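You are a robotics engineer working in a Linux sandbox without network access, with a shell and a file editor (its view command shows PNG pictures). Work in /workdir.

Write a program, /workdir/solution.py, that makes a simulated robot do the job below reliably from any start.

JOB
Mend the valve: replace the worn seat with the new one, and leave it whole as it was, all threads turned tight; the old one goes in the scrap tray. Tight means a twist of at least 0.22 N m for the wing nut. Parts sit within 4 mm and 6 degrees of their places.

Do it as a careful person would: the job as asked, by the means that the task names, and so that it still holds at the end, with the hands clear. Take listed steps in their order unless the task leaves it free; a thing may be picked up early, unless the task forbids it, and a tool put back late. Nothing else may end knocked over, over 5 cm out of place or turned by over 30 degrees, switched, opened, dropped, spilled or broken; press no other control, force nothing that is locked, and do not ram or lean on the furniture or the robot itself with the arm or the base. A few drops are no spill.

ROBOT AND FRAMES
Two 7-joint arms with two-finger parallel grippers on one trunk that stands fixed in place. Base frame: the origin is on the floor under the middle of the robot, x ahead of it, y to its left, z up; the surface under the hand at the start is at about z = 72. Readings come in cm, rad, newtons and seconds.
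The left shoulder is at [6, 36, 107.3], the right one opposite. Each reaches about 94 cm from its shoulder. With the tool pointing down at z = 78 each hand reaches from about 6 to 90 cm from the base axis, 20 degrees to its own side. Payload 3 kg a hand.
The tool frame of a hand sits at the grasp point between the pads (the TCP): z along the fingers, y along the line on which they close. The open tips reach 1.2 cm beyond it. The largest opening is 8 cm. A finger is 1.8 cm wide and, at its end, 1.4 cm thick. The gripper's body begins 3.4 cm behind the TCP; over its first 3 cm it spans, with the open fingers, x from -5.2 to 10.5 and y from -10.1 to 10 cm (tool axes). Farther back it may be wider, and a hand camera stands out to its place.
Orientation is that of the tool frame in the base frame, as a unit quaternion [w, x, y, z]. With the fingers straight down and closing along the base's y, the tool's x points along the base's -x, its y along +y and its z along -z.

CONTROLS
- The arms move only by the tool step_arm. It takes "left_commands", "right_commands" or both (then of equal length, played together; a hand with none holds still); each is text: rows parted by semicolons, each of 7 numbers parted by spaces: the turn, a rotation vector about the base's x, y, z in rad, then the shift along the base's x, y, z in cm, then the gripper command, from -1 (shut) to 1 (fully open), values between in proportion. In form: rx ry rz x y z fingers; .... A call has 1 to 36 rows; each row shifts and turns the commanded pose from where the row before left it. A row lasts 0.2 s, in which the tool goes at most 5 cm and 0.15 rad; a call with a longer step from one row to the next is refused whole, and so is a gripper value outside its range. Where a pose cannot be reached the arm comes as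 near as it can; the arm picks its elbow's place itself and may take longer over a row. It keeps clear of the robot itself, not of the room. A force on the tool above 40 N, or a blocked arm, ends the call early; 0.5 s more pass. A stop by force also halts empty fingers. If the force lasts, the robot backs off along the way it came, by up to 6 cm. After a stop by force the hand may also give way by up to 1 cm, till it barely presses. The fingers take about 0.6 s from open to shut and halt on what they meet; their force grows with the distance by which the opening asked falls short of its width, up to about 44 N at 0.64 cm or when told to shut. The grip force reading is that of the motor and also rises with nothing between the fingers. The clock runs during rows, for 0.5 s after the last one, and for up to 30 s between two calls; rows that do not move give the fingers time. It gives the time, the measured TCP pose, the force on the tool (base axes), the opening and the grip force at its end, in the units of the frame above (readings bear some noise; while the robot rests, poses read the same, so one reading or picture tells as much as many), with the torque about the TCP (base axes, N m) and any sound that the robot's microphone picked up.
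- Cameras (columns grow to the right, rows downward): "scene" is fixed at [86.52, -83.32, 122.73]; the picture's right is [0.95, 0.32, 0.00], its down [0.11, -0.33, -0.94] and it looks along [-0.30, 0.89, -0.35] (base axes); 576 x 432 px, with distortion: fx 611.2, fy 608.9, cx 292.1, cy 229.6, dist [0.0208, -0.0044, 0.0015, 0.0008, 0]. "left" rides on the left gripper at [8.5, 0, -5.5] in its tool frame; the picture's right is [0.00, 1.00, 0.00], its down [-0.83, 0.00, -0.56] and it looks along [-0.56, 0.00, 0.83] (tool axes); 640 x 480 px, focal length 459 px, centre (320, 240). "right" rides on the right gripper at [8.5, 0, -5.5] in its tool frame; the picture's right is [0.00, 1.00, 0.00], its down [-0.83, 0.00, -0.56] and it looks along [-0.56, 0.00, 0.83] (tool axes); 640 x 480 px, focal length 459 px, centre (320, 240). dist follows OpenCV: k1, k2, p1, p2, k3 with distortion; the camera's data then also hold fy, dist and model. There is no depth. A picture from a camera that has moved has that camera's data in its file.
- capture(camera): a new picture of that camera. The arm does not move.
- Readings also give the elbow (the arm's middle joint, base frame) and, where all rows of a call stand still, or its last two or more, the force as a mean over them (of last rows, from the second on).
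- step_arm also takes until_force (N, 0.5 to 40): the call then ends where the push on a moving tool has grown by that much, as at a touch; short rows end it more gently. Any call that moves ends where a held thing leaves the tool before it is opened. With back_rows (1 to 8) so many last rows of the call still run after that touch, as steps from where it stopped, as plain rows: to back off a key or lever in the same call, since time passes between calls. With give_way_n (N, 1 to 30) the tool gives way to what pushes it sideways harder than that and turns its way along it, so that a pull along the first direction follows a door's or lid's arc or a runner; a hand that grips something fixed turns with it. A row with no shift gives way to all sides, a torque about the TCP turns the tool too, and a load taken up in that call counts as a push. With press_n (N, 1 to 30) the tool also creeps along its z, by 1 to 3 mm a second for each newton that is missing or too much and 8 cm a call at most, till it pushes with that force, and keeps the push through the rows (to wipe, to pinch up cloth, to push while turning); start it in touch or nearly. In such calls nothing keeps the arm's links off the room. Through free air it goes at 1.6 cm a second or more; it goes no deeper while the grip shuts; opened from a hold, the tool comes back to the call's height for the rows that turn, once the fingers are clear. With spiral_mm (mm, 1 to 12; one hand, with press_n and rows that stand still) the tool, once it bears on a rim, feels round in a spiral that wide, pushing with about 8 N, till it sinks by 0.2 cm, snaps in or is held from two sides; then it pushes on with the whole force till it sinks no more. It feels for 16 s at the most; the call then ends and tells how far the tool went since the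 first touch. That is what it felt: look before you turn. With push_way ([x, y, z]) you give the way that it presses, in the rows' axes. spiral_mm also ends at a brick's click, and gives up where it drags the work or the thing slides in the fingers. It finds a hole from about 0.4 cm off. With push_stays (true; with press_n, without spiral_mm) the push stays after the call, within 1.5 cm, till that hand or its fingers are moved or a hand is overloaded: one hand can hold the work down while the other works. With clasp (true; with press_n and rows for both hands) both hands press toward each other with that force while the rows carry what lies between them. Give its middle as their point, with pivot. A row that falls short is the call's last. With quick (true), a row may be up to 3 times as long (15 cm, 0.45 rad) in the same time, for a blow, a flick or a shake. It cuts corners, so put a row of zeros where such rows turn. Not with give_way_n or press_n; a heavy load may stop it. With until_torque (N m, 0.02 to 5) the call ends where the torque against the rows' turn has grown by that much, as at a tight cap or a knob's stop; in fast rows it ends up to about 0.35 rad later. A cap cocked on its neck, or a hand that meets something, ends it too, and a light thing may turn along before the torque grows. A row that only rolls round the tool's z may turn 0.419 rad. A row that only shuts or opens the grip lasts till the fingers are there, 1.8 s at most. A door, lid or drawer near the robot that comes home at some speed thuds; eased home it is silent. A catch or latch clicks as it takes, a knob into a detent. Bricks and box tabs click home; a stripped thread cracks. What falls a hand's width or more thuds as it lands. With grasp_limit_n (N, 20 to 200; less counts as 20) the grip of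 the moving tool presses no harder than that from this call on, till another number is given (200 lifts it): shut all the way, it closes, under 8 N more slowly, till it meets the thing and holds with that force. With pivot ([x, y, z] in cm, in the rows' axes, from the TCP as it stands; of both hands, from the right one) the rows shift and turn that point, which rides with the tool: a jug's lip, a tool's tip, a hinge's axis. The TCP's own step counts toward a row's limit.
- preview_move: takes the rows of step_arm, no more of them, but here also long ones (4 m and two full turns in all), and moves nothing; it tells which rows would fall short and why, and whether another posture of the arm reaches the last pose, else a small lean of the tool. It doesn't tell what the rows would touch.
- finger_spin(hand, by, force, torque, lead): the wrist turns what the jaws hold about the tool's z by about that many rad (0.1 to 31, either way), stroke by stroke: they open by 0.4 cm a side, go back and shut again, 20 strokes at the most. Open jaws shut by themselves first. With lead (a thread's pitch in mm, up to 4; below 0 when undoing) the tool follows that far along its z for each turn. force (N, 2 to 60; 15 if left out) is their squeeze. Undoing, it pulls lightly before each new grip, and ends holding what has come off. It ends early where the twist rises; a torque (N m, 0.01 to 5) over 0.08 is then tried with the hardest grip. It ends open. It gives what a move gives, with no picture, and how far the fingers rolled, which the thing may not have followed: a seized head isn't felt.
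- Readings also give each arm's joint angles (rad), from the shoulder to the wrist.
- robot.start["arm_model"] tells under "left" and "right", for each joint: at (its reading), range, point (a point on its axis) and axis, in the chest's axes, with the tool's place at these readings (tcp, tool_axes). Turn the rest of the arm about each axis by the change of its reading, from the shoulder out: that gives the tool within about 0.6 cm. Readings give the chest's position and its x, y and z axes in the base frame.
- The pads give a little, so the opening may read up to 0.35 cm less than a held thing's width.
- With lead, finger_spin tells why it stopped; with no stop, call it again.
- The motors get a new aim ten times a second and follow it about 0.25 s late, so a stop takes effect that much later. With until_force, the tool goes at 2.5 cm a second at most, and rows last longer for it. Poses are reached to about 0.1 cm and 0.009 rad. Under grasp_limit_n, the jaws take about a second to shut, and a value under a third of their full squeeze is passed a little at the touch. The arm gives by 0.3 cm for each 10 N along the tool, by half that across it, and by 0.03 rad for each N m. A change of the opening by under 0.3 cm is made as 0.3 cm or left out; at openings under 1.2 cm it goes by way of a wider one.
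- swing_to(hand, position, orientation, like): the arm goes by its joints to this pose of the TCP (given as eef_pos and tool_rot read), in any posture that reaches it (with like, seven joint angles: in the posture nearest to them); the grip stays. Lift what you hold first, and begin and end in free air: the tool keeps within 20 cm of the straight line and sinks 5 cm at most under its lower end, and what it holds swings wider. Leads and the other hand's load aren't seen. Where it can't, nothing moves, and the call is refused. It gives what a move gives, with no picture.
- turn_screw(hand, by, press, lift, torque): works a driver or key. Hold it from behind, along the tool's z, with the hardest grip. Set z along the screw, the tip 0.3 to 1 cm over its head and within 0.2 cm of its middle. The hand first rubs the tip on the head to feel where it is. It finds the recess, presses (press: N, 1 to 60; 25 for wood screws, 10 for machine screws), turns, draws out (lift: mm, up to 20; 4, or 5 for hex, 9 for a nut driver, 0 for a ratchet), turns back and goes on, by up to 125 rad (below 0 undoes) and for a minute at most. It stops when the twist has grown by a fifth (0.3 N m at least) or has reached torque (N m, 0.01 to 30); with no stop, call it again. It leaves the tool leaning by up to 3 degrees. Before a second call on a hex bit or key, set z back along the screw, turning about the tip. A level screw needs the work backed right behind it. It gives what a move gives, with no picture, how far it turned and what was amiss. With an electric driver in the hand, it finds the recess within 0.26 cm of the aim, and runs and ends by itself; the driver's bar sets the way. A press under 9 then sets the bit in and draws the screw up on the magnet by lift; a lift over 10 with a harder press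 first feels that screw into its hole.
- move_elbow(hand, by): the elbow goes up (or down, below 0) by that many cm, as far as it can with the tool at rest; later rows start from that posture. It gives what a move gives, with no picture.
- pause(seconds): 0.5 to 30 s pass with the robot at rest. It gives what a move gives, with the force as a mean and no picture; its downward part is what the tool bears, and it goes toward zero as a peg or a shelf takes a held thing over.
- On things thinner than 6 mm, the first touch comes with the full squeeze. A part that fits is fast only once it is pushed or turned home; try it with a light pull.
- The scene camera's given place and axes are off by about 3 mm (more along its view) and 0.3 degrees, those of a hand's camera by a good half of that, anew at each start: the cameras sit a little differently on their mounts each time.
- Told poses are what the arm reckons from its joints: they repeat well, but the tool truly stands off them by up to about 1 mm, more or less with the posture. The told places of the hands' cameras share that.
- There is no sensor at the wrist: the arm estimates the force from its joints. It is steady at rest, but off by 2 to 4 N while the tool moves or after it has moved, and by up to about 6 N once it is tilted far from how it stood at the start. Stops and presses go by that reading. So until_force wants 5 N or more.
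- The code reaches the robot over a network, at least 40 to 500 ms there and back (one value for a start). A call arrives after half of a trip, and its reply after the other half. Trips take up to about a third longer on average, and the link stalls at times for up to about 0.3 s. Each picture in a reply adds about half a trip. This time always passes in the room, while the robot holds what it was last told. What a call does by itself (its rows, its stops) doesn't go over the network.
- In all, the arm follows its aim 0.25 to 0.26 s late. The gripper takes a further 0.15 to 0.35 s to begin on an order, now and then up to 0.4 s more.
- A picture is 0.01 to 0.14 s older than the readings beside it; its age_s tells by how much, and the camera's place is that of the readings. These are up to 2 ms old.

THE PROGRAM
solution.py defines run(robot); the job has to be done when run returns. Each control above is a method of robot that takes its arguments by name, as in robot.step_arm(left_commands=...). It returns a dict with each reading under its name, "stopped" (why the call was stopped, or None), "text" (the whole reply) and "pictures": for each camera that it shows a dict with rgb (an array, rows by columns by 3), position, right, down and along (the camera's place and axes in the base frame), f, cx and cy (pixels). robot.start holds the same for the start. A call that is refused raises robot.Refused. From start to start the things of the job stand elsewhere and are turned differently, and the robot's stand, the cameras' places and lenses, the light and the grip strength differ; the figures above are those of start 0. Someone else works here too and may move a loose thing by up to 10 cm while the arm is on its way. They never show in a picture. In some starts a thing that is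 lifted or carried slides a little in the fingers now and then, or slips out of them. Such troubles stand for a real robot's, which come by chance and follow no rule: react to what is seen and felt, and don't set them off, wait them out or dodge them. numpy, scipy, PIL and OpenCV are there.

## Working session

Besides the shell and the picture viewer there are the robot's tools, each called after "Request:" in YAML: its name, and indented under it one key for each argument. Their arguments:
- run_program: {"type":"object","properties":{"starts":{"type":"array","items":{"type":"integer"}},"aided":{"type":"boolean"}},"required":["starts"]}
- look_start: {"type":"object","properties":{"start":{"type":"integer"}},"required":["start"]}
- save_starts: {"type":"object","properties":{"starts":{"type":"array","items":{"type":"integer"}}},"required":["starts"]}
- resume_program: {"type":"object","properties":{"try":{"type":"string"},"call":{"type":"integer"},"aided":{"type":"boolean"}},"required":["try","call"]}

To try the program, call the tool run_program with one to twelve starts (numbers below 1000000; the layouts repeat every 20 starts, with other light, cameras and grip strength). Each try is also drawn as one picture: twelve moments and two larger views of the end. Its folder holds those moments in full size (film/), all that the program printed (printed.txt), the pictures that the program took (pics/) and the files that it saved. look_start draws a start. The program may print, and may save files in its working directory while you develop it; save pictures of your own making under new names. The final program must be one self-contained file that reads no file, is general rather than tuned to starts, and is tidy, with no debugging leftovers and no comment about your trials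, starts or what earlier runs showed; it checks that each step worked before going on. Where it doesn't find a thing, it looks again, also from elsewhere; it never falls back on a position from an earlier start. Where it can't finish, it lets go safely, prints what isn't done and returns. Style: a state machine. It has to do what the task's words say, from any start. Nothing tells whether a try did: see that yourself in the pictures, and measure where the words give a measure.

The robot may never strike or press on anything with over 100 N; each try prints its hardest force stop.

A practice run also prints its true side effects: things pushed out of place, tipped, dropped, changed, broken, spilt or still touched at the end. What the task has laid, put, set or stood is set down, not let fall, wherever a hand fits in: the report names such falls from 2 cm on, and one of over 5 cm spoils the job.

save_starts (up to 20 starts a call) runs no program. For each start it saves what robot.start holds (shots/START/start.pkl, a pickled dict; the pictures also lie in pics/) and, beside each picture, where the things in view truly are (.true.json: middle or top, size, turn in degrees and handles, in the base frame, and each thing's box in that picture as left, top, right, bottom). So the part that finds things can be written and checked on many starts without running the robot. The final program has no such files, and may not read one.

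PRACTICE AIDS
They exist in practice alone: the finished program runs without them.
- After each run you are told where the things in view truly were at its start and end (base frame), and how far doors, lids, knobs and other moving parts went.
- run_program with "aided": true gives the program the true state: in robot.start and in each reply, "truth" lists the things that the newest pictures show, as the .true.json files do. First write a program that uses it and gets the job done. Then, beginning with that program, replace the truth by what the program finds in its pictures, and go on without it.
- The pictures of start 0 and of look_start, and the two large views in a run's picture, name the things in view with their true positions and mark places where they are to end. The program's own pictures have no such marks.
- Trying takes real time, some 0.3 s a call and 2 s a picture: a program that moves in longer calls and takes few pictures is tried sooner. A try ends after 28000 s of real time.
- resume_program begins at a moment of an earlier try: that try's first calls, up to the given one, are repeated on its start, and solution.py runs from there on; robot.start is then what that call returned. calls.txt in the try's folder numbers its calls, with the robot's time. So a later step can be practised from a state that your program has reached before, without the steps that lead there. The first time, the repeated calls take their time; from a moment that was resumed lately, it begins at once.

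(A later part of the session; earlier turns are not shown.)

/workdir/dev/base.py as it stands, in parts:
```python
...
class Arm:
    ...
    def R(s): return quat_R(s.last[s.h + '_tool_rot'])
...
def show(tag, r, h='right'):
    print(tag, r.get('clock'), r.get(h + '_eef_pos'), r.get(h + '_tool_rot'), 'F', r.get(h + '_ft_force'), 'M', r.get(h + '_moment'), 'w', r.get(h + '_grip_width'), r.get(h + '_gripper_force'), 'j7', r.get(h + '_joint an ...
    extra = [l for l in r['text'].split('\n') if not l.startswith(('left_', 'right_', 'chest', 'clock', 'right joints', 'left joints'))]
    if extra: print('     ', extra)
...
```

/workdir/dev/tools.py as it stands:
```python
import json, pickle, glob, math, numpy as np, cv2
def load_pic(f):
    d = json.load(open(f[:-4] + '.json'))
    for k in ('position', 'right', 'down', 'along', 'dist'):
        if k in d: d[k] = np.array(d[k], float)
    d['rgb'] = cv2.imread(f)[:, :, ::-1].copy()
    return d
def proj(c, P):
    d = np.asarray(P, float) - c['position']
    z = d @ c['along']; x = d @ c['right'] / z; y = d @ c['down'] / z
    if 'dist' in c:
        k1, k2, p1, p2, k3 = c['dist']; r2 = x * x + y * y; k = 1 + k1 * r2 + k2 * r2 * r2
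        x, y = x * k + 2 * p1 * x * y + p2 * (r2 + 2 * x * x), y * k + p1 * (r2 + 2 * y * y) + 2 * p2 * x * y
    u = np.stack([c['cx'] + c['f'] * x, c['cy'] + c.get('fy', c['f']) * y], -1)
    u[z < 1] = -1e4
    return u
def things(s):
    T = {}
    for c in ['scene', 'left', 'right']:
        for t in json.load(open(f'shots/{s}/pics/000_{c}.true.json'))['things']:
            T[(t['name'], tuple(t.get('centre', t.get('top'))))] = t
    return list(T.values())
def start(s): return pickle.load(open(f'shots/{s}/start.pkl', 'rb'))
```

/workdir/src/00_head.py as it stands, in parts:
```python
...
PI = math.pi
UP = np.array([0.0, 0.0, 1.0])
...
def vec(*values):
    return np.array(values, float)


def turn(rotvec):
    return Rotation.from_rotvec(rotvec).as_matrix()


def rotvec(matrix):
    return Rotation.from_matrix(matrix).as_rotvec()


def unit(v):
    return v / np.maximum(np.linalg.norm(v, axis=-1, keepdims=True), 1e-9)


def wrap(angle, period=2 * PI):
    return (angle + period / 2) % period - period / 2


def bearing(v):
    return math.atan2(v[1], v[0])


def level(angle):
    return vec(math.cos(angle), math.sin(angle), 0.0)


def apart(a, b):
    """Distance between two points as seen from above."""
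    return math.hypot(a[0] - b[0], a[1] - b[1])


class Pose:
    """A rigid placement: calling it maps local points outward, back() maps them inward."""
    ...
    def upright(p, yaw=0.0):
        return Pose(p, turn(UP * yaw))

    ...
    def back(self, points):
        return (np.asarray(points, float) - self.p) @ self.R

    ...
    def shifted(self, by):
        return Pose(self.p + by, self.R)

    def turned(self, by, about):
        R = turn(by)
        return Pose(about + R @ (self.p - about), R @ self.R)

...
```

```bash
cd /workdir && cat > src/10_shape.py <<'E'


# ------------------------------------------------------------------------------------ shapes

GREY, ORANGE, RED, BLUE, ANY = range(5)


class Shape:
    """Solids (upright tubes and convex blocks) that hide things, edges that show, and painted skin points.

    period is the turn about z after which it looks the same, 0 if it is round; cue is its telltale paint.
    """

    SKIN = 0.04

    def __init__(self, gap, period=0.0, cue=GREY):
        self.gap, self.period, self.cue, self.paint = gap, period, cue, cue
        self.tubes, self.blocks = [], []
        self.points, self.tangents, self.facings, self.skin = np.zeros((4, 0, 3))
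        self.bulges, self.paints = np.zeros(0), np.zeros(0, int)

    @property
    def radius(self):
        return np.hypot(*self.skin[:, :2].T).max()

    @property
    def height(self):
        return self.skin[:, 2].max()

    def _edge(self, points, tangents, bulge=0.0, facing=(0, 0, 0)):
        """With a bulge, the edge is the limb of a rod about the points; with facing, of a quarter rod."""
        for b in (bulge, -bulge) if bulge else (0.0,):
            self.points = np.vstack([self.points, points])
            self.tangents = np.vstack([self.tangents, tangents])
            self.facings = np.vstack([self.facings, np.tile(unit(vec(*facing)), (len(points), 1))])
            self.bulges = np.append(self.bulges, np.full(len(points), b))

    def _coat(self, points):
        self.skin = np.vstack([self.skin, points])
        self.paints = np.append(self.paints, np.full(len(points), self.paint))

    def _between(self, a, b):
        return np.linspace(a, b, math.ceil(np.max(np.linalg.norm(np.atleast_2d(b - a), axis=1)) / (2.5 * self.gap)) + 1)

    def line(self, a, b, bulge=0.0, facing=(0, 0, 0)):
        a, b = vec(*a), vec(*b)
        n = max(1, round(np.linalg.norm(b - a) / self.gap))
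        self._edge(a + np.outer((np.arange(n) + 0.5) / n, b - a), np.tile(unit(b - a), (n, 1)), bulge, facing)

    def circle(self, r, z, x=0.0, y=0.0):
        out = ring(max(12, round(2 * PI * r / self.gap)))
        self._edge(r * out + (x, y, z), np.cross(UP, out))

    def tube(self, r, z0, z1, bore=0.0, x=0.0, limbs=True):
        self.tubes.append((x, bore, r, z0, z1))
        if limbs:
            self.line((x, 0, z0), (x, 0, z1), r)
        out = ring(max(6, round(2.5 * r / self.gap)))
        for z in self._between(z0, z1):
            self._coat(r * out + (x, 0, z))
        self._coat((r + bore) / 2 * out + (x, 0, z1))

    def prism(self, corners, through, edges=None):
        """A convex face swept along a vector; edges names the face's sides that show."""
        corners, through = np.array(corners, float), vec(*through)
        ends = np.roll(corners, -1, 0)
        normals = unit(np.cross(ends - corners, through))
        normals *= np.sign(np.sum(normals * (corners - corners.mean(0)), 1))[:, None]
        normals = np.vstack([normals, -unit(through), unit(through)])
        self.blocks.append((normals, np.sum(normals * np.vstack([corners, corners[0], corners[0] + through]), 1)))
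        for i in range(len(corners)) if edges is None else edges:
            self.line(corners[i], ends[i])
            self.line(corners[i] + through, ends[i] + through)
        rim = np.vstack([self._between(a, b)[:-1] for a, b in zip(corners, ends)])
        self._coat(np.vstack(self._between(rim, rim + through)))
        if len(corners) == 4:
            self._coat(np.vstack(self._between(self._between(*corners[:2]), self._between(*corners[:1:-1]))) + through)

    def box(self, x, y, z, edges=None):
        self.prism([(x[0], y[0], z[0]), (x[1], y[0], z[0]), (x[1], y[1], z[0]), (x[0], y[1], z[0])],
                   (0, 0, z[1] - z[0]), edges)

    def slab(self, x, y, z0, z1, r):
        """A plate of these half sizes whose edges are rounded by r."""
        self.box((0.3 * r - x, x - 0.3 * r), (0.3 * r - y, y - 0.3 * r), (z0 + 0.3 * r, z1 - 0.3 * r), ())
        for z, up in ((z0 + r, -1), (z1 - r, 1)):
            for s in (-1, 1):
                self.line((0.5 - x, s * (y - r), z), (x - 0.5, s * (y - r), z), r, (0, s, up))
                self.line((s * (x - r), 0.5 - y, z), (s * (x - r), y - 0.5, z), r, (s, 0, up))

    def stack(self, other, z):
        """Take in another shape, standing at this height."""
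        self.tubes += [(x, bore, r, z0 + z, z1 + z) for x, bore, r, z0, z1 in other.tubes]
        self.blocks += [(normals, offsets + normals[:, 2] * z) for normals, offsets in other.blocks]
        for name in ("points", "skin", "tangents", "facings", "bulges", "paints"):
            more = getattr(other, name) + UP * z if name in ("points", "skin") else getattr(other, name)
            setattr(self, name, np.concatenate([getattr(self, name), more]))

    def hides(self, points, eye):
        """Which points have a solid of this shape between them and the eye."""
        ray = eye - points
        ray[np.abs(ray) < 1e-9] = 1e-9
        hidden = np.zeros(len(points), bool)
        for normals, offsets in self.blocks:
            rate = ray @ normals.T
            t = (offsets - self.SKIN - points @ normals.T) / np.where(np.abs(rate) < 1e-9, 1e-9, rate)
            enter = np.where(rate <= -1e-9, t, 0).max(1).clip(0)
            hidden |= enter < np.where(rate > -1e-9, t, 1).min(1)
        flat = np.sum(ray[:, :2] ** 2, 1)
        for x, bore, r, z0, z1 in self.tubes:
            rel = points[:, :2] - (x, 0)
            mid = -np.sum(rel * ray[:, :2], 1) / flat
            miss = np.sum(rel ** 2, 1) - mid ** 2 * flat
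            half = np.sqrt(np.maximum((r - self.SKIN) ** 2 - miss, 0) / flat)
            ta, tb = (z0 + self.SKIN - points[:, 2]) / ray[:, 2], (z1 - self.SKIN - points[:, 2]) / ray[:, 2]
            enter = np.maximum(np.minimum(ta, tb), mid - half).clip(0)
            leave = np.minimum(np.minimum(np.maximum(ta, tb), mid + half), 1)
            hit = enter < leave
            if bore:
                half = np.sqrt(np.maximum((bore + self.SKIN) ** 2 - miss, 0) / flat)
                hit &= (enter < mid - half) | (leave > mid + half)
            hidden |= hit
        return hidden

    def outline(self, eye):
        """The edge points that can be seen from the eye, and their tangents."""
        out = unit(np.cross(self.tangents, eye - self.points)) * self.bulges[:, None]
        points = self.points + out
        shown = np.sum((unit(out) - 0.7 * self.facings) * self.facings, 1) >= 0
        shown &= ~self.hides(points, eye)
        return points[shown], self.tangents[shown]
E
cat > src/20_parts.py <<'E'


# ------------------------------------------------------------------------------------- things

STUD, STUD_TOP, PITCH = 6.6, 12.15, 0.125
TRAY_FLOOR = 0.4


def body_shape():
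    s = Shape(0.3, PI, ORANGE)
    s.slab(8.0, 3.1, 3.5, 4.5, 0.37)
    s.tube(2.6, 0.59, 3.5)
    s.circle(2.6, 0.59)
    s.paint = GREY
    s.slab(8.43, 4.43, 0, 0.59, 0.1)
    for side in (-1, 1):
        s.tube(0.4, 4.5, STUD_TOP - 0.1, x=side * STUD)
        s.circle(0.3, STUD_TOP, side * STUD)
        s.circle(0.32, 0.69, side * 7.23, 3.3)
        s.circle(0.32, 0.69, side * 7.23, -3.3)
    s.paint = ANY
    s.box((-1.3, 1.3), (-5.2, 5.2), (0.8, 3.4), ())
    s.tube(1.0, 4.5, 4.8, limbs=False)
    s.circle(1.0, 4.5)
    return s


def seat_shape(paint):
    s = Shape(0.2, cue=paint)
    s.tube(2.1, 0.1, 1.4, 1.09)
    s.tube(1.9, 0, 1.6, 1.29, limbs=False)
    for r, z in ((2.1, 0.15), (2.1, 1.4), (1.9, 1.6), (1.29, 1.6), (1.09, 1.4)):
        s.circle(r, z)
    return s


def poppet_shape():
    s = Shape(0.2, cue=RED)
    s.tube(1.7, 0.8, 1.41)
    s.paint = GREY
    s.tube(1.0, 0, 0.8)
    s.tube(0.6, 1.75, 6.0)
    s.tube(0.4, 1.41, 6.4, limbs=False)
    for r, z in ((1.7, 0.8), (1.7, 1.41), (0.6, 1.75), (0.4, 6.4)):
        s.circle(r, z)
    return s


def barrel_shape():
    s = Shape(0.25, cue=ORANGE)
    s.tube(2.8, 0, 5, 2.37)
    for r, z in ((2.8, 0), (2.8, 5), (2.37, 5)):
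        s.circle(r, z)
    return s


def guide_shape():
    s = Shape(0.25, cue=ORANGE)
    s.tube(2.15, 0, 0.5, 1.61, limbs=False)
    s.tube(2.8, 0.5, 1.3, 1.61)
    s.tube(1.1, 0.5, 2.1, 0.76, limbs=False)
    for r, z in ((2.8, 0.5), (2.8, 1.3), (1.61, 1.3), (1.1, 2.1), (0.76, 2.1)):
        s.circle(r, z)
    return s


def cover_shape():
    s = Shape(0.3, PI)
    s.box((-8, 8), (-2.8, 2.8), (0, 0.8))
    s.tube(1.75, 0.8, 2.8, 1.34)
    s.tube(1.81, 2.8, 5.0, 1.34)
    s.tube(1.7, 5.0, 5.2, 1.34, limbs=False)
    for r, z, x in ((1.75, 0.8, 0), (1.7, 5.2, 0), (1.34, 5.2, 0), (0.56, 0.8, STUD), (0.56, 0.8, -STUD)):
        s.circle(r, z, x)
    return s


def nut_shape():
    s = Shape(0.15, PI)
    s.tube(0.9, 0, 1.27, 0.45)
    for r, z in ((0.9, 0), (0.9, 1.27), (0.45, 1.27)):
        s.circle(r, z)
    wing = ((0.8, 0.39), (1.32, 0.39), (2.19, 1.73), (1.85, 2.55), (1.63, 2.55), (0.74, 1.32))
    for side in (-1, 1):
        s.prism([(side * x, -0.15, z) for x, z in wing], (0, 0.3, 0), range(5))
    return s


def tray_shape():
    s = Shape(0.4, PI, RED)
    s.box((-4.6, 4.6), (-5.6, 5.6), (0, TRAY_FLOOR), ())
    for k in (-1, 1):
        s.box((-4.2, 4.2), (k * 5.7, k * 6.0), (0, 2.5), ())
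        s.box((k * 4.7, k * 5.0), (-5.2, 5.2), (0, 2.5), ())
        for inset, z in ((0, 0.1), (0, 2.45), (0.3, 2.45)):
            s.line((-3.9, k * (6 - inset), z), (3.9, k * (6 - inset), z))
            s.line((k * (5 - inset), -4.9, z), (k * (5 - inset), 4.9, z))
    return s


def leaflet_shape():
    """A board that leans back; the origin is the middle of its foot."""
    s = Shape(0.7, 2 * PI, ANY)

    def at(x, up):
        return x, 0.5 * up, 0.15 + 0.866 * up

    s.prism([at(x, up) + vec(0, 0.26, -0.15) for x, up in ((-21, 0), (21, 0), (21, 30), (-21, 30))], (0, -0.26, 0.15))
    s.box((-21, 21), (0.5, 19.3), (0, 0.2), ())
    for x0, x1, low, high in ((-20.2, 20.2, 0.9, 9.65), (-20.2, 0, 18.4, 27.2), (4.5, 16.1, 1.25, 7.3)):
        for a, b in (((x0, low), (x1, low)), ((x0, high), (x1, high)), ((x0, low), (x0, high)), ((x1, low), (x1, high))):
            s.line(at(*a), at(*b))
    s.line(at(0, 0.9), at(0, 18.4))
    return s


def finger_shape(width):
    s = Shape(1.0)
    for side in (-1, 1):
        profile = ((0.05, 1.3), (1.5, 1.3), (2.8, -2), (2.8, -6), (0.05, -6))
        s.prism([(-1.1, side * (width / 2 + y), z) for y, z in profile], (2.2, 0, 0), ())
    return s


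class Thing:
    def __init__(self, name, shape):
        self.name, self.shape = name, shape
        self.pose = None


class Part(Thing):
    """A loose part. home is its foot in the valve's frame, grip the height of the grasp over its foot,
    width what the pads meet there, and across the tool's heading in its own frame if it is not round."""

    def __init__(self, name, shape, home, grip, width, across=0.0):
        super().__init__(name, shape)
        self.home, self.grip, self.width, self.across = Pose(home), grip, width, across
        self.opening = width + 1.4
        self.place = "valve"
        self.troubles = 0


class Nut(Part):
    """travel is how far it stands over the cover; twist is what it was last turned tight with."""

    def __init__(self, name, side):
        super().__init__(name, nut_shape(), (side * STUD, 0, 11.1), 1.45, 1.75)
        self.travel, self.twist = 0.0, 0.0
E
cat > src/30_vision.py <<'E'


# ------------------------------------------------------------------------------------ vision

CAMERA_DOUBT = vec(0.2, 0.2, 0.3, 0.004, 0.004, 0.004)
ON_BENCH = vec(0.4, 0.4, 0.05, 0.0, 0.0, 0.15)


def sample(image, px):
    """Image values at pixel positions of any array shape."""
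    flat = np.asarray(px, np.float32).reshape(-1, 2)
    padded = np.zeros((len(flat) // 1000 + 1, 1000, 2), np.float32)
    padded.reshape(-1, 2)[:len(flat)] = flat
    values = cv2.remap(image, padded, None, cv2.INTER_LINEAR, borderMode=cv2.BORDER_REPLICATE)
    return values.reshape((-1,) + image.shape[2:])[:len(flat)].reshape(px.shape[:-1] + image.shape[2:])


def paint_maps(image):
    """How much each pixel looks like each paint, once the picture's colour cast is taken out."""
    image = image + 6
    some = image[::6, ::6].reshape(-1, 3)
    pale = some.min(1) / some.max(1)
    white = np.median(unit(some[pale >= np.median(pale)]), 0)
    hue, strength, _ = cv2.split(cv2.cvtColor((image / white).astype(np.float32), cv2.COLOR_RGB2HSV))
    maps = [np.clip((0.55 - strength) / 0.2, 0, 1)]
    for middle, span, least in ((38, 19, 0.35), (358, 18, 0.2), (215, 28, 0.3)):
        maps.append(np.clip((strength - least) / 0.15, 0, 1) * (np.abs(wrap(hue - middle, 360)) < span))
    return np.dstack(maps).astype(np.float32)


class Shot:
    """One picture with its camera. A hand camera's told place is corrected by the hand's calibration."""

    def __init__(self, picture, hand=None):
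        self.told = Pose(picture["position"], Rotation.from_matrix(
            np.column_stack([picture["right"], picture["down"], picture["along"]])).as_matrix())
        self.focal = vec(picture["f"], picture.get("fy", picture["f"]))
        self.centre = vec(picture["cx"], picture["cy"]) - 0.5
        self.dist = picture.get("dist")
        self.hand = hand
        self.fingers = [(finger_shape(hand.width), hand.pose)] if hand else []
        self.image = cv2.GaussianBlur(np.asarray(picture["rgb"], np.float32), (0, 0), 0.8)
        self.size = vec(*self.image.shape[1::-1])
        self.paints = paint_maps(self.image)
        self.gain = 1 / (cv2.GaussianBlur(self.image.mean(2), (0, 0), 4) + 0.3 * self.image.mean())
        gx, gy = (cv2.Sobel(self.image, cv2.CV_32F, *d) / 8 * self.gain[..., None] for d in ((1, 0), (0, 1)))
        self.tensor = np.dstack([(gx * gx - gy * gy).mean(2), (2 * gx * gy).mean(2), (gx * gx + gy * gy).mean(2)])
        self.faint = max(0.012, 3.0 * math.sqrt(np.quantile(self.tensor[::4, ::4, 2], 0.35)))

    @property
    def camera(self):
        return self.told * self.hand.calibration if self.hand else self.told

    def project(self, points):
        q = self.camera.back(points)
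        xy = q[..., :2] / np.maximum(q[..., 2:], 1e-3)
        if self.dist is not None:
            r2 = np.minimum(np.sum(xy ** 2, -1, keepdims=True), 2.0)
            xy = xy * (1 + self.dist[0] * r2 + self.dist[1] * r2 ** 2)
        return np.clip(self.centre + self.focal * xy, -1e4, 1e4)

    def on_plane(self, px, z):
        """Where the rays of these pixels meet the level z."""
        camera = self.camera
        xy = (np.asarray(px, float) - self.centre) / self.focal
        ray = np.concatenate([xy, np.ones(xy.shape[:-1] + (1,))], -1) @ camera.R.T
        return camera.p + ray * ((z - camera.p[2]) / np.minimum(ray[..., 2:], -1e-3))

    def inside(self, px, margin=4):
        return np.all((px > margin) & (px < self.size - 1 - margin), -1)

    def sees(self, points, others=()):
        """Which points lie in the picture with neither the fingers nor the other (shape, pose) pairs in front."""
        shown = self.inside(self.project(points))
        eye = self.camera.p
        for shape, pose in list(others) + self.fingers:
            if shown.any():
                shown[shown] = ~shape.hides(pose.back(points[shown]), pose.back(eye))
        return shown

    def outline(self, shape, pose, others=()):
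        """The edge points in view, their pixels, their normals there, and the share of the outline that they are."""
        points, tangents = shape.outline(pose.back(self.camera.p))
        points, tangents = pose(points), tangents @ pose.R.T
        shown = self.sees(points, others)
        points, px = points[shown], self.project(points[shown])
        normals = unit(self.project(points + 0.01 * tangents[shown]) - px)[:, ::-1] * (1, -1)
        return points, px, normals, shown.sum() / max(len(shown), 1)

    def skin(self, shape, pose, others=()):
        """Some skin points in view whose paint is known, and that paint."""
        chosen = np.flatnonzero(shape.paints != ANY)
        chosen = chosen[::len(chosen) // 200 + 1]
        points = pose(shape.skin[chosen])
        shown = self.sees(points, [(shape, pose)] + list(others))
        return points[shown], shape.paints[chosen[shown]]

    def agreement(self, px, normals, tensor=None):
        """0 to 1 for each pixel: how clearly an edge with that normal runs there."""
        t = sample(self.tensor if tensor is None else tensor, px)
        nx, ny = normals[..., 0], normals[..., 1]
        match = np.clip((t[..., 0] * (nx * nx - ny * ny) + t[..., 1] * 2 * nx * ny) / (t[..., 2] + 1e-9), 0, 1)
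        return match * match * match * t[..., 2] / (t[..., 2] + self.faint ** 2)

    def likeness(self, points, paints):
        """0 to 1: how well the colours at these points agree with the paint that agrees least."""
        seen = sample(self.paints, self.project(points))
        shares = [seen[..., paints == p, p].mean(-1) for p in np.unique(paints) if np.sum(paints == p) > 3]
        return np.clip(np.min(shares, 0) / 0.55, 0.1, 1) if shares else np.ones(points.shape[:-2])

    def nearest_edges(self, px, normals, reach):
        """Offset along each normal to the likeliest edge within reach, and a weight for it."""
        steps = np.arange(-reach - 1, reach + 1.01, 0.5)
        line = px[:, None] + steps[:, None] * normals[:, None]
        beside = (normals[:, ::-1] * (1.2, -1.2))[:, None]
        profile = sum(sample(self.image, line + k * beside) for k in (-1, 0, 1)) / 3
        slope = np.sqrt(np.mean((profile[:, 2:] - profile[:, :-2]) ** 2, -1)) * sample(self.gain, px)[:, None]
        before, here, after = slope[:, :-2], slope[:, 1:-1], slope[:, 2:]
        steps = steps[2:-2]
        merit = np.sqrt(here) * np.exp(-0.9 * (steps / reach) ** 2) * ((here >= before) & (here > after))
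        best = np.arange(len(px)), merit.argmax(1)
        before, here, after = before[best], here[best], after[best]
        offset = steps[best[1]] + 0.25 * np.clip((after - before) / np.maximum(2 * here - before - after, 1e-9), -1, 1)
        return offset, (merit[best] > 0) * here ** 2 / (here ** 2 + (2 * self.faint) ** 2)


class Fit:
    """A pose, and how well the pictures bear it out (0 to 1)."""

    def __init__(self, pose=None, score=0.0):
        self.pose, self.score = pose, score


def best_of(fits):
    return max(fits, key=lambda fit: fit.score, default=Fit())


def judge(shots, shape, pose, others=()):
    total = count = in_view = 0.0
    for shot in shots:
        _, px, normals, share = shot.outline(shape, pose, others)
        marks = np.max([shot.agreement(px + k * normals, normals) for k in (-0.7, 0, 0.7)], 0)
        total += marks.sum() * shot.likeness(*shot.skin(shape, pose, others))
        count += len(px)
        in_view += share
    return Fit(pose, total / (count + 5) * min(1.0, in_view / 0.4))


def refine(shots, shape, pose, spread, others=(), axes=np.eye(3), about=None, reaches=(5, 3, 2, 2), hand=None):
    """Fit the pose of a shape to the edges in the shots.

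    spread is the doubt in shift and turn along the given axes. With a hand, the mounting
    error of its camera is fitted along with the pose.
    """
    about = pose.back(pose.p if about is None else about)
    spread = np.maximum(np.concatenate([spread, CAMERA_DOUBT * (hand is not None)]), 1e-6)
    total = np.zeros(12)
    if hand:
        total[6:] = np.concatenate([hand.calibration.p, rotvec(hand.calibration.R)])
    for reach in reaches:
        centre = pose(about)
        rows, offsets, weights = [], [], []
        for shot in shots:
            points, px, normals, _ = shot.outline(shape, pose, others)
            offset, weight = shot.nearest_edges(px, normals, reach)
            camera = shot.camera
            q = camera.back(points)
            n = normals * shot.focal / q[:, 2:]
            local = np.column_stack([n, -np.sum(n * q[:, :2], 1) / q[:, 2]])
            pull = local @ camera.R.T
            rows.append(np.hstack([pull @ axes, np.cross(points - centre, pull) @ axes, -local, -np.cross(q, local)]))
            offsets.append(offset)
            weights.append(weight)
        rows, offsets, weights = np.vstack(rows), np.concatenate(offsets), np.concatenate(weights)
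        step = np.zeros(12)
        for scale in (reach / 2, reach / 3, reach / 4, reach / 4):
            w = 0.15 * weights / (1 + ((offsets - rows @ step) / scale) ** 2)
            step = np.linalg.solve(rows.T @ (rows * w[:, None]) + np.diag(spread ** -2),
                                   rows.T @ (w * offsets) - total / spread ** 2)
        total += step
        pose = pose.turned(axes @ step[3:6], centre).shifted(axes @ step[:3])
        if hand:
            hand.calibration = hand.calibration * Pose(step[6:9], turn(step[9:]))
    return judge(shots, shape, pose, others)


def grid(a, b, step):
    """Shifts that fill the parallelogram from -a - b to a + b."""
    spans = [np.linspace(-1, 1, 2 * round(np.linalg.norm(v) / step) + 1) for v in (a, b)]
    return (spans[0][:, None, None] * a + spans[1][None, :, None] * b).reshape(-1, 3)


def sweep(shot, shape, poses, a, b, step, others=(), keep=3):
    """The few best of these poses, each tried at all shifts in the parallelogram of a and b."""
    shifts = grid(a, b, step)
    blur = 0.45 * step * shot.focal[0] / np.linalg.norm(poses[0].p - shot.camera.p)
    tensor = cv2.GaussianBlur(shot.tensor, (0, 0), min(blur, 6.0))
    fits = []
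    for pose in poses:
        points, _, normals, share = shot.outline(shape, pose, others)
        if share < 0.15:
            continue
        every = len(points) // 120 + 1
        px = shot.project(points[::every] + shifts[:, None])
        marks = (shot.agreement(px, normals[::every], tensor) * shot.inside(px, 1)).mean(1) * min(1.0, share / 0.4)
        top = np.argsort(-marks)[:60]
        skin, paints = shot.skin(shape, pose, others)
        marks = marks[top] * shot.likeness(skin + shifts[top, None], paints)
        for _ in range(2):
            best = marks.argmax()
            fits.append(Fit(pose.shifted(shifts[top[best]]), marks[best]))
            marks[np.linalg.norm(shifts[top] - shifts[top[best]], axis=1) < 2 * step] = 0
    return [fit.pose for fit in sorted(fits, key=lambda fit: -fit.score)[:keep]]


def turns_of(shape, pose, step):
    """The pose turned about the vertical, in steps that move the shape's rim by about twice so much."""
    count = max(1, round(shape.period * shape.radius / (2 * step)))
    return [pose.turned(UP * k * shape.period / count, pose.p) for k in range(count)]


def clues(shot, shape, near, within, others, most):
    """Places on the level of near where the picture shows the shape's paint or, if it is grey, any edges."""
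    mask = shot.tensor[..., 2] > (2 * shot.faint) ** 2 if shape.cue == GREY else shot.paints[..., shape.cue] > 0.5
    px = np.argwhere(mask[::2, ::2])[:, ::-1] * 2
    px = px[shot.sees(shot.on_plane(px, near[2]), others)]
    points = shot.on_plane(px, near[2] + shape.skin[shape.paints == shape.cue, 2].mean())
    points = points[np.hypot(*(points - near)[:, :2].T) < within]
    for _ in range(most):
        if len(points) < 12:
            return
        some = points[::len(points) // 300 + 1]
        close = np.linalg.norm(some[:, None] - some, axis=2) < 1.3 * shape.radius
        middle = some[close[close.sum(1).argmax()]].mean(0)
        yield vec(*middle[:2], near[2])
        points = points[np.linalg.norm(points - middle, axis=1) > 1.2 * shape.radius]


def search(shots, shape, near, within, others=(), enough=0.55):
    """The best fit of a shape that stands on the level of near, no farther from it than within."""
    step = 0.15 + 0.035 * shape.radius
    span = 1.0 + 0.6 * shape.radius
    best = Fit()
    for shot in shots:
        for place in clues(shot, shape, near, within, others, 10 if shape.cue == GREY else 4):
            poses = sweep(shot, shape, turns_of(shape, Pose(place), step), vec(span, 0, 0), vec(0, span, 0), step, others)
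            best = best_of([best] + [refine([shot], shape, pose, ON_BENCH, others) for pose in poses])
            if best.score > enough:
                return best
    return best


def search_leaflet(shots, shape, near, others):
    """The best fit of the leaflet, whose foot is one of the long straight edges on the bench."""
    feet = []
    for shot in shots:
        lines = cv2.createLineSegmentDetector().detect(shot.image.mean(2).astype(np.uint8))[0]
        for px in [] if lines is None else lines.reshape(-1, 2, 2):
            a, b = shot.on_plane(px, near[2])
            if apart(a, b) > 5 and apart(*px) > 50 and apart((a + b) / 2, near) < 42:
                feet.append((apart(*px), shot, a, b))
    fits = []
    for _, shot, a, b in sorted(feet, key=lambda foot: -foot[0])[:40]:
        along = unit(b - a) * np.sign(np.cross(b - a, a - near)[2])
        if abs(np.cross(along, a - near)[2]) > 5:
            poses = [Pose.upright((a + b) / 2 + k * along, bearing(along)) for k in (-16, -8, 0, 8, 16)]
            for pose in sweep(shot, shape, poses, 4 * along, 0.4 * np.cross(UP, along), 0.4, others, keep=1):
                fits.append(refine([shot], shape, pose, ON_BENCH, others, reaches=(5, 3)))
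    fits.sort(key=lambda fit: -fit.score)
    return best_of(refine(shots, shape, fit.pose, ON_BENCH, others) for fit in fits[:6])
E
python3 - <<'E'
import re
p='/workdir/src/00_head.py'
s=open(p).read()
s=s.replace('''def apart(a, b):''','''def ring(count):
    """So many level unit vectors, evenly spread."""
    return np.array([level(2 * PI * k / count) for k in range(count)])


def apart(a, b):''')
open(p,'w').write(s)
E
cat > dev/viz.py <<'E'
import cv2, numpy as np
def overlay(shot, bodies, others=(), size=480, crop=True, pad=25, text=''):
    px=np.vstack([shot.outline(s,p,[b for b in bodies if b[0] is not s or b[1] is not p]+list(others))[1] for s,p in bodies]+[np.zeros((0,2))])
    rgb=getattr(shot,'rgb',None)
    if rgb is None: rgb=shot.image.astype(np.uint8)
    x0,y0,x1,y1=0,0,rgb.shape[1],rgb.shape[0]
    if crop and len(px):
        c=(px.min(0)+px.max(0))/2; h=max((px.max(0)-px.min(0))*[1,4/3])/2+pad
        x0,y0,x1,y1=c[0]-h,c[1]-h*.75,c[0]+h,c[1]+h*.75
    sc=size/(x1-x0)
    M=np.array([[sc,0,-x0*sc],[0,sc,-y0*sc]],float)
    im=cv2.warpAffine(np.ascontiguousarray(rgb[:,:,::-1]),M,(size,size*3//4),flags=cv2.INTER_CUBIC)
    for p in px: cv2.circle(im,tuple(((p@M[:,:2].T+M[:,2])*16).astype(int)),15,(0,255,0),-1,cv2.LINE_AA,4)
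    cv2.putText(im,text,(4,16),0,0.5,(0,0,0),3); cv2.putText(im,text,(4,16),0,0.5,(0,255,255),1)
    return im
def tile(ims, cols, out):
    ims=list(ims)
    while len(ims)%cols: ims.append(ims[0]*0)
    cv2.imwrite(out,np.vstack([np.hstack(ims[i:i+cols]) for i in range(0,len(ims),cols)]))
E
cat > dev/t1.py <<'E'
import sys,time; sys.path.insert(0,'dev')
from tools import *
from viz import *
for f in ('00_head','10_shape','20_parts','30_vision'): exec(open(f'src/{f}.py').read())
class H:
    def __init__(s,st,side):
        q=st[side+'_tool_rot']; s.pose=Pose(st[side+'_eef_pos'],Rotation.from_quat(np.roll(q,-1)).as_matrix()); s.width=8; s.calibration=Pose()
whole=body_shape()
for sh,z in ((barrel_shape(),4.5),(guide_shape(),9),(cover_shape(),10.3)): whole.stack(sh,z)
print(len(whole.skin),len(whole.points),len(leaflet_shape().skin))
tray=tray_shape(); seat=seat_shape(BLUE); leaf=leaflet_shape()
ims=[]
for s in map(int,sys.argv[1:]):
    st=start(s); T=things(s); g=lambda n:[t for t in T if t['name']==n]
    shots=[Shot(st['pictures']['scene'])]+[Shot(st['pictures'][k],H(st,k)) for k in ('left','right')]
    t=time.time(); f=search(shots,whole,vec(50,0,72),90); t1=time.time()
    c=g('outlet cover')[0]
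    e=lambda f,n,per=PI: '%.2f %s'%(f.score,(np.round(f.pose.p[:2]-g(n)[0]['centre'][:2],1),round(math.degrees(wrap(f.pose.yaw-math.radians(g(n)[0]['yaw']),per)))) if g(n) and f.pose else '-')
    o=[(whole,f.pose)]
    fl=search_leaflet(shots,leaf,f.pose.p,o); t2=time.time()
    if fl.score>0.3: o.append((leaf,fl.pose))
    ft=search(shots,tray,f.pose.p,45,o); fs=search(shots,seat,f.pose.p,45,o); t3=time.time()
    flc=Fit(fl.pose*Pose((0,9.65,0)),fl.score) if fl.pose else fl
    print(s,'valve',e(f,'outlet cover'),'leaf',e(flc,'leaflet'),'tray',e(ft,'scrap tray'),'seat',e(fs,'new seat'),'t %.1f %.1f %.1f'%(t1-t,t2-t1,t3-t2))
    ims.append(overlay(shots[0],[(sh,x.pose) for sh,x in ((whole,f),(leaf,fl),(tray,ft),(seat,fs)) if x.pose],text=str(s),pad=5))
tile(ims,4,'tmp/a.png')
E
python3 dev/t1.py $(seq 0 19)
```

```text
2498 2349 1083
0 valve 0.63 (array([ 0.2, -1.5]), 0) leaf 0.64 - tray 0.77 (array([ 0.7, -2.2]), 0) seat 0.69 (array([ 0.4, -1.7]), 79) t 0.5 0.9 0.3
1 valve 0.61 (array([-0.4,  2.2]), 1) leaf 0.55 - tray 0.83 (array([-0.9,  2.1]), 1) seat 0.59 (array([-0.6,  2.2]), 5) t 0.5 1.0 0.4
2 valve 0.68 (array([ 0.2, -1.4]), 0) leaf 0.76 - tray 0.90 (array([ 0.5, -1.8]), 1) seat 0.84 (array([ 0.3, -1.4]), -67) t 0.5 0.9 0.3
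3 valve 0.63 (array([0.1, 0.3]), 0) leaf 0.82 (array([-0.1,  0.1]), 0) tray 0.83 (array([-0.1,  0.1]), 1) seat 0.66 (array([0.1, 0.2]), -32) t 0.5 1.0 0.4
4 valve 0.64 (array([-1.6,  0.6]), 1) leaf 0.73 - tray 0.91 (array([-1.4,  0.3]), 0) seat 0.75 (array([-1.4,  0.6]), -23) t 0.5 0.8 0.3
5 valve 0.63 (array([0.2, 0.4]), 0) leaf 0.81 (array([0.1, 0. ]), 0) tray 0.84 (array([0.1, 0.7]), 0) seat 0.73 (array([0.2, 0.1]), -7) t 0.5 1.0 0.3
6 valve 0.63 (array([ 0. , -0.4]), 0) leaf 0.83 - tray 0.84 (array([ 0. , -0.3]), 1) seat 0.89 (array([-0.2,  0.1]), -11) t 0.5 0.8 0.4
7 valve 0.68 (array([ 0.1, -0. ]), 0) leaf 0.79 (array([ 0.2, -0.1]), 0) tray 0.81 (array([0.2, 0.1]), 0) seat 0.80 (array([ 0.2, -0.1]), -36) t 0.5 0.9 0.3
8 valve 0.62 (array([ 0.2, -0.8]), 0) leaf 0.76 (array([-0.2,  0. ]), 0) tray 0.82 - seat 0.86 (array([ 0.1, -0.6]), -29) t 0.5 0.9 0.3
9 valve 0.67 (array([ 0.5, -0.8]), 0) leaf 0.65 (array([0.9, 0. ]), 0) tray 0.92 (array([ 0.2, -0.7]), 0) seat 0.80 (array([ 0.5, -0.6]), -66) t 0.5 0.8 0.4
10 valve 0.61 (array([-0.4,  0.8]), 1) leaf 0.81 (array([0.1, 0.2]), 0) tray 0.85 (array([-0.3,  0.6]), 1) seat 0.69 (array([-0.5,  1. ]), 33) t 0.5 0.9 0.3
11 valve 0.64 (array([0.2, 0.3]), 0) leaf 0.74 - tray 0.56 (array([-1.2, -0.6]), -13) seat 0.81 (array([0.3, 0.4]), -70) t 0.5 0.9 0.3
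12 valve 0.63 (array([-0.2, -1.1]), 0) leaf 0.77 (array([-0.1, -0.1]), 0) tray 0.86 (array([-0.2, -1.1]), 2) seat 0.83 (array([-0.2, -1.2]), 18) t 0.5 0.8 0.3
13 valve 0.66 (array([-0.1,  0. ]), 0) leaf 0.80 (array([0.2, 0. ]), 0) tray 0.91 (array([-0.1,  0. ]), 0) seat 0.73 (array([-0.1,  0. ]), 50) t 0.5 0.8 0.3
14 valve 0.67 (array([0.2, 0.5]), 0) leaf 0.73 - tray 0.88 (array([0.1, 0.4]), 0) seat 0.85 (array([0.1, 0.5]), 74) t 0.5 0.8 0.3
15 valve 0.66 (array([-0.6,  0.4]), 0) leaf 0.76 - tray 0.86 - seat 0.83 (array([-0.5,  0.3]), 28) t 0.5 0.8 0.4
16 valve 0.66 (array([-0. , -0.1]), 1) leaf 0.75 (array([0., 0.]), -1) tray 0.82 (array([ 0.1, -0.3]), 1) seat 0.81 (array([0.1, 0. ]), 51) t 0.5 0.9 0.3
17 valve 0.61 (array([-1.1,  0.8]), 0) leaf 0.71 (array([0.1, 0.1]), 0) tray 0.89 (array([-0.7,  0.6]), 1) seat 0.80 (array([-0.9,  0.8]), -51) t 0.5 1.0 0.4
18 valve 0.66 (array([ 0.7, -1.7]), 0) leaf 0.65 (array([0.2, 0.2]), 0) tray 0.89 (array([ 0.8, -1.7]), 2) seat 0.83 (array([ 0.5, -1.4]), -71) t 0.6 1.1 0.3
19 valve 0.60 (array([ 0.9, -2.3]), -1) leaf 0.62 (array([0.2, 0.1]), 0) tray 0.87 - seat 0.76 (array([ 0.7, -2. ]), 34) t 0.6 1.0 0.4
```

View /workdir/tmp/a.png

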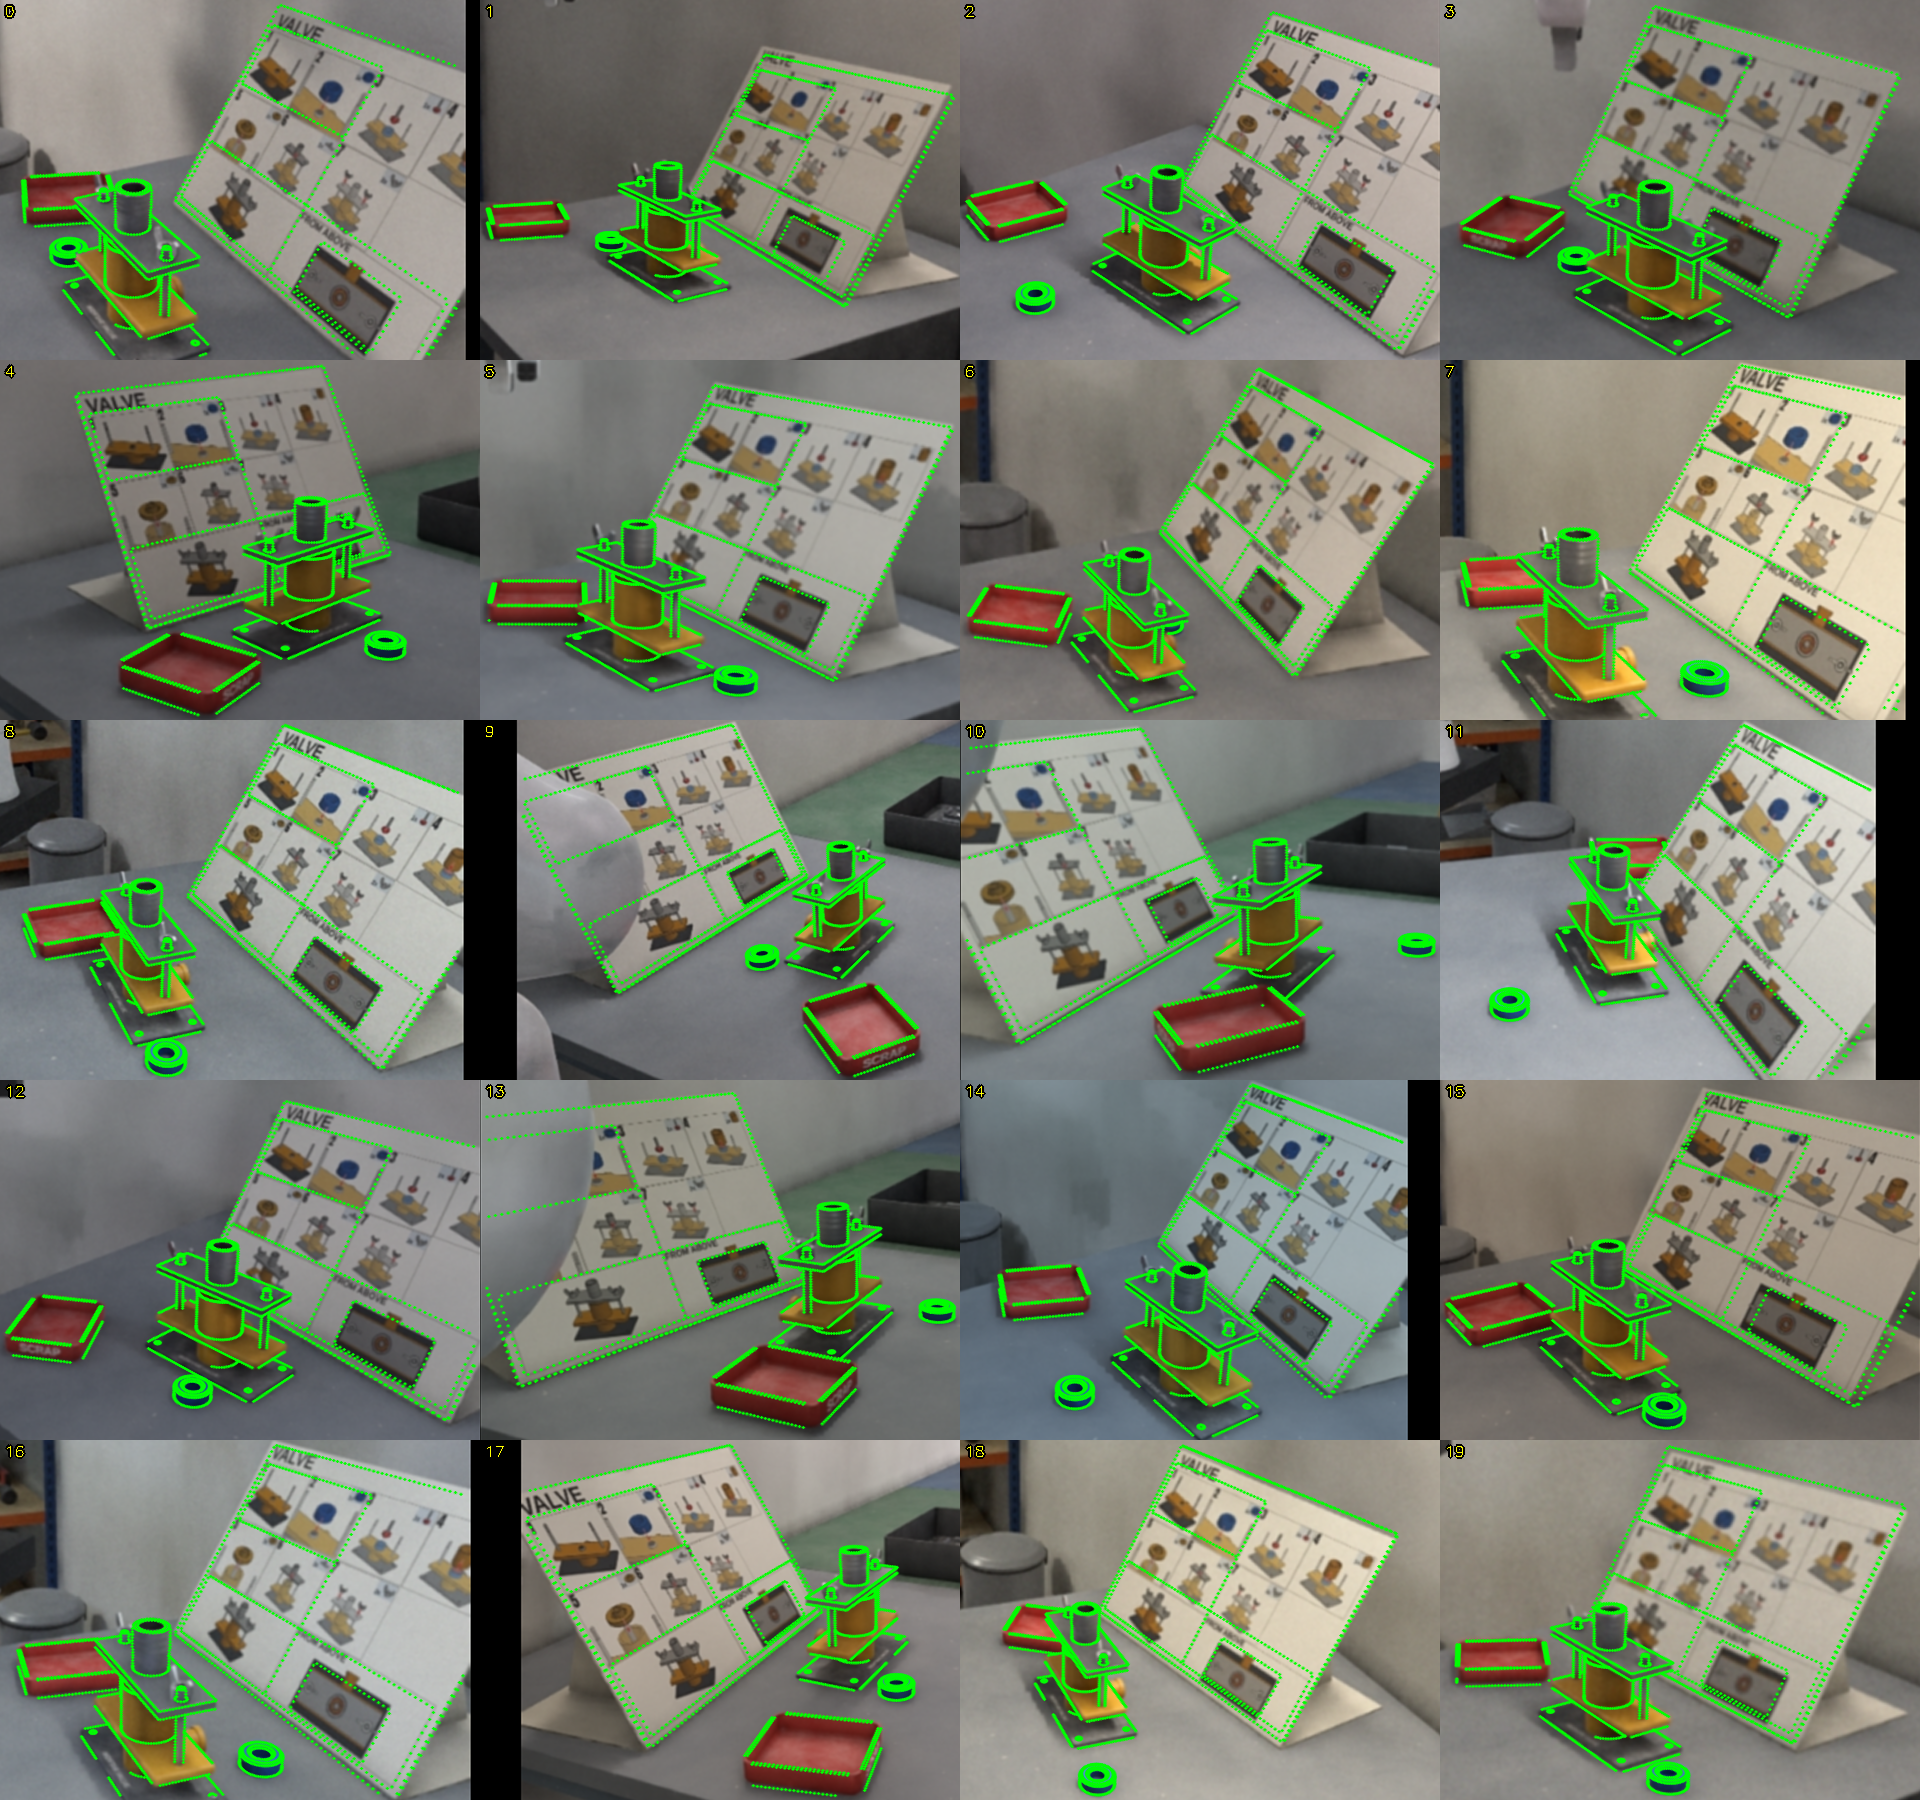

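```bash
cd /workdir && cat > dev/t2.py <<'E'
import sys,time; sys.path.insert(0,'dev')
from tools import *
from viz import *
for f in ('00_head','10_shape','20_parts','30_vision'): exec(open(f'src/{f}.py').read())
B=[((-3.2,-10.2,-10.5),(3.2,10.2,-3.4)),((-5.3,-2.2,-8),(-3,2.2,-3.4)),((6.8,-1.8,-9.5),(11.5,1.8,-4.4)),((0,-1,-10),(8,1,-6)),((-9.5,-5,-16),(5,5,-10)),((-5.6,-5.6,-29),(5.6,5.6,-15)),((-1.1,4,-3.4),(1.1,6.8,1.2))]
ims=[]
for s,side in ((3,'right'),(6,'right'),(4,'right'),(4,'left'),(13,'right'),(19,'right'),(7,'right'),(10,'right'),(5,'right')):
    st=start(s); q=st[side+'_tool_rot']; P=Pose(st[side+'_eef_pos'],Rotation.from_quat(np.roll(q,-1)).as_matrix())
    sh=Shot(st['pictures']['scene']); c=sh.project(P(vec(0,0,-9))); h=14*611/np.linalg.norm(P.p-sh.camera.p); sc=320/h
    M=np.array([[sc,0,320-c[0]*sc],[0,sc,320-c[1]*sc]]); im=cv2.warpAffine(st['pictures']['scene']['rgb'][:,:,::-1].copy(),M,(640,640),flags=cv2.INTER_CUBIC)
    for lo,hi in B:
        C=np.array([[(lo,hi)[(i>>k)&1][k] for k in range(3)] for i in range(8)]); px=(sh.project(P(C))@M[:,:2].T+M[:,2]).astype(int)
        for i in range(8):
            for k in range(3):
                if not (i>>k)&1: cv2.line(im,tuple(px[i]),tuple(px[i|1<<k]),(0,255,0),1)
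    ims.append(im)
tile(ims,3,'tmp/a.png')
E
python3 dev/t2.py
```

```text
(no output)
```

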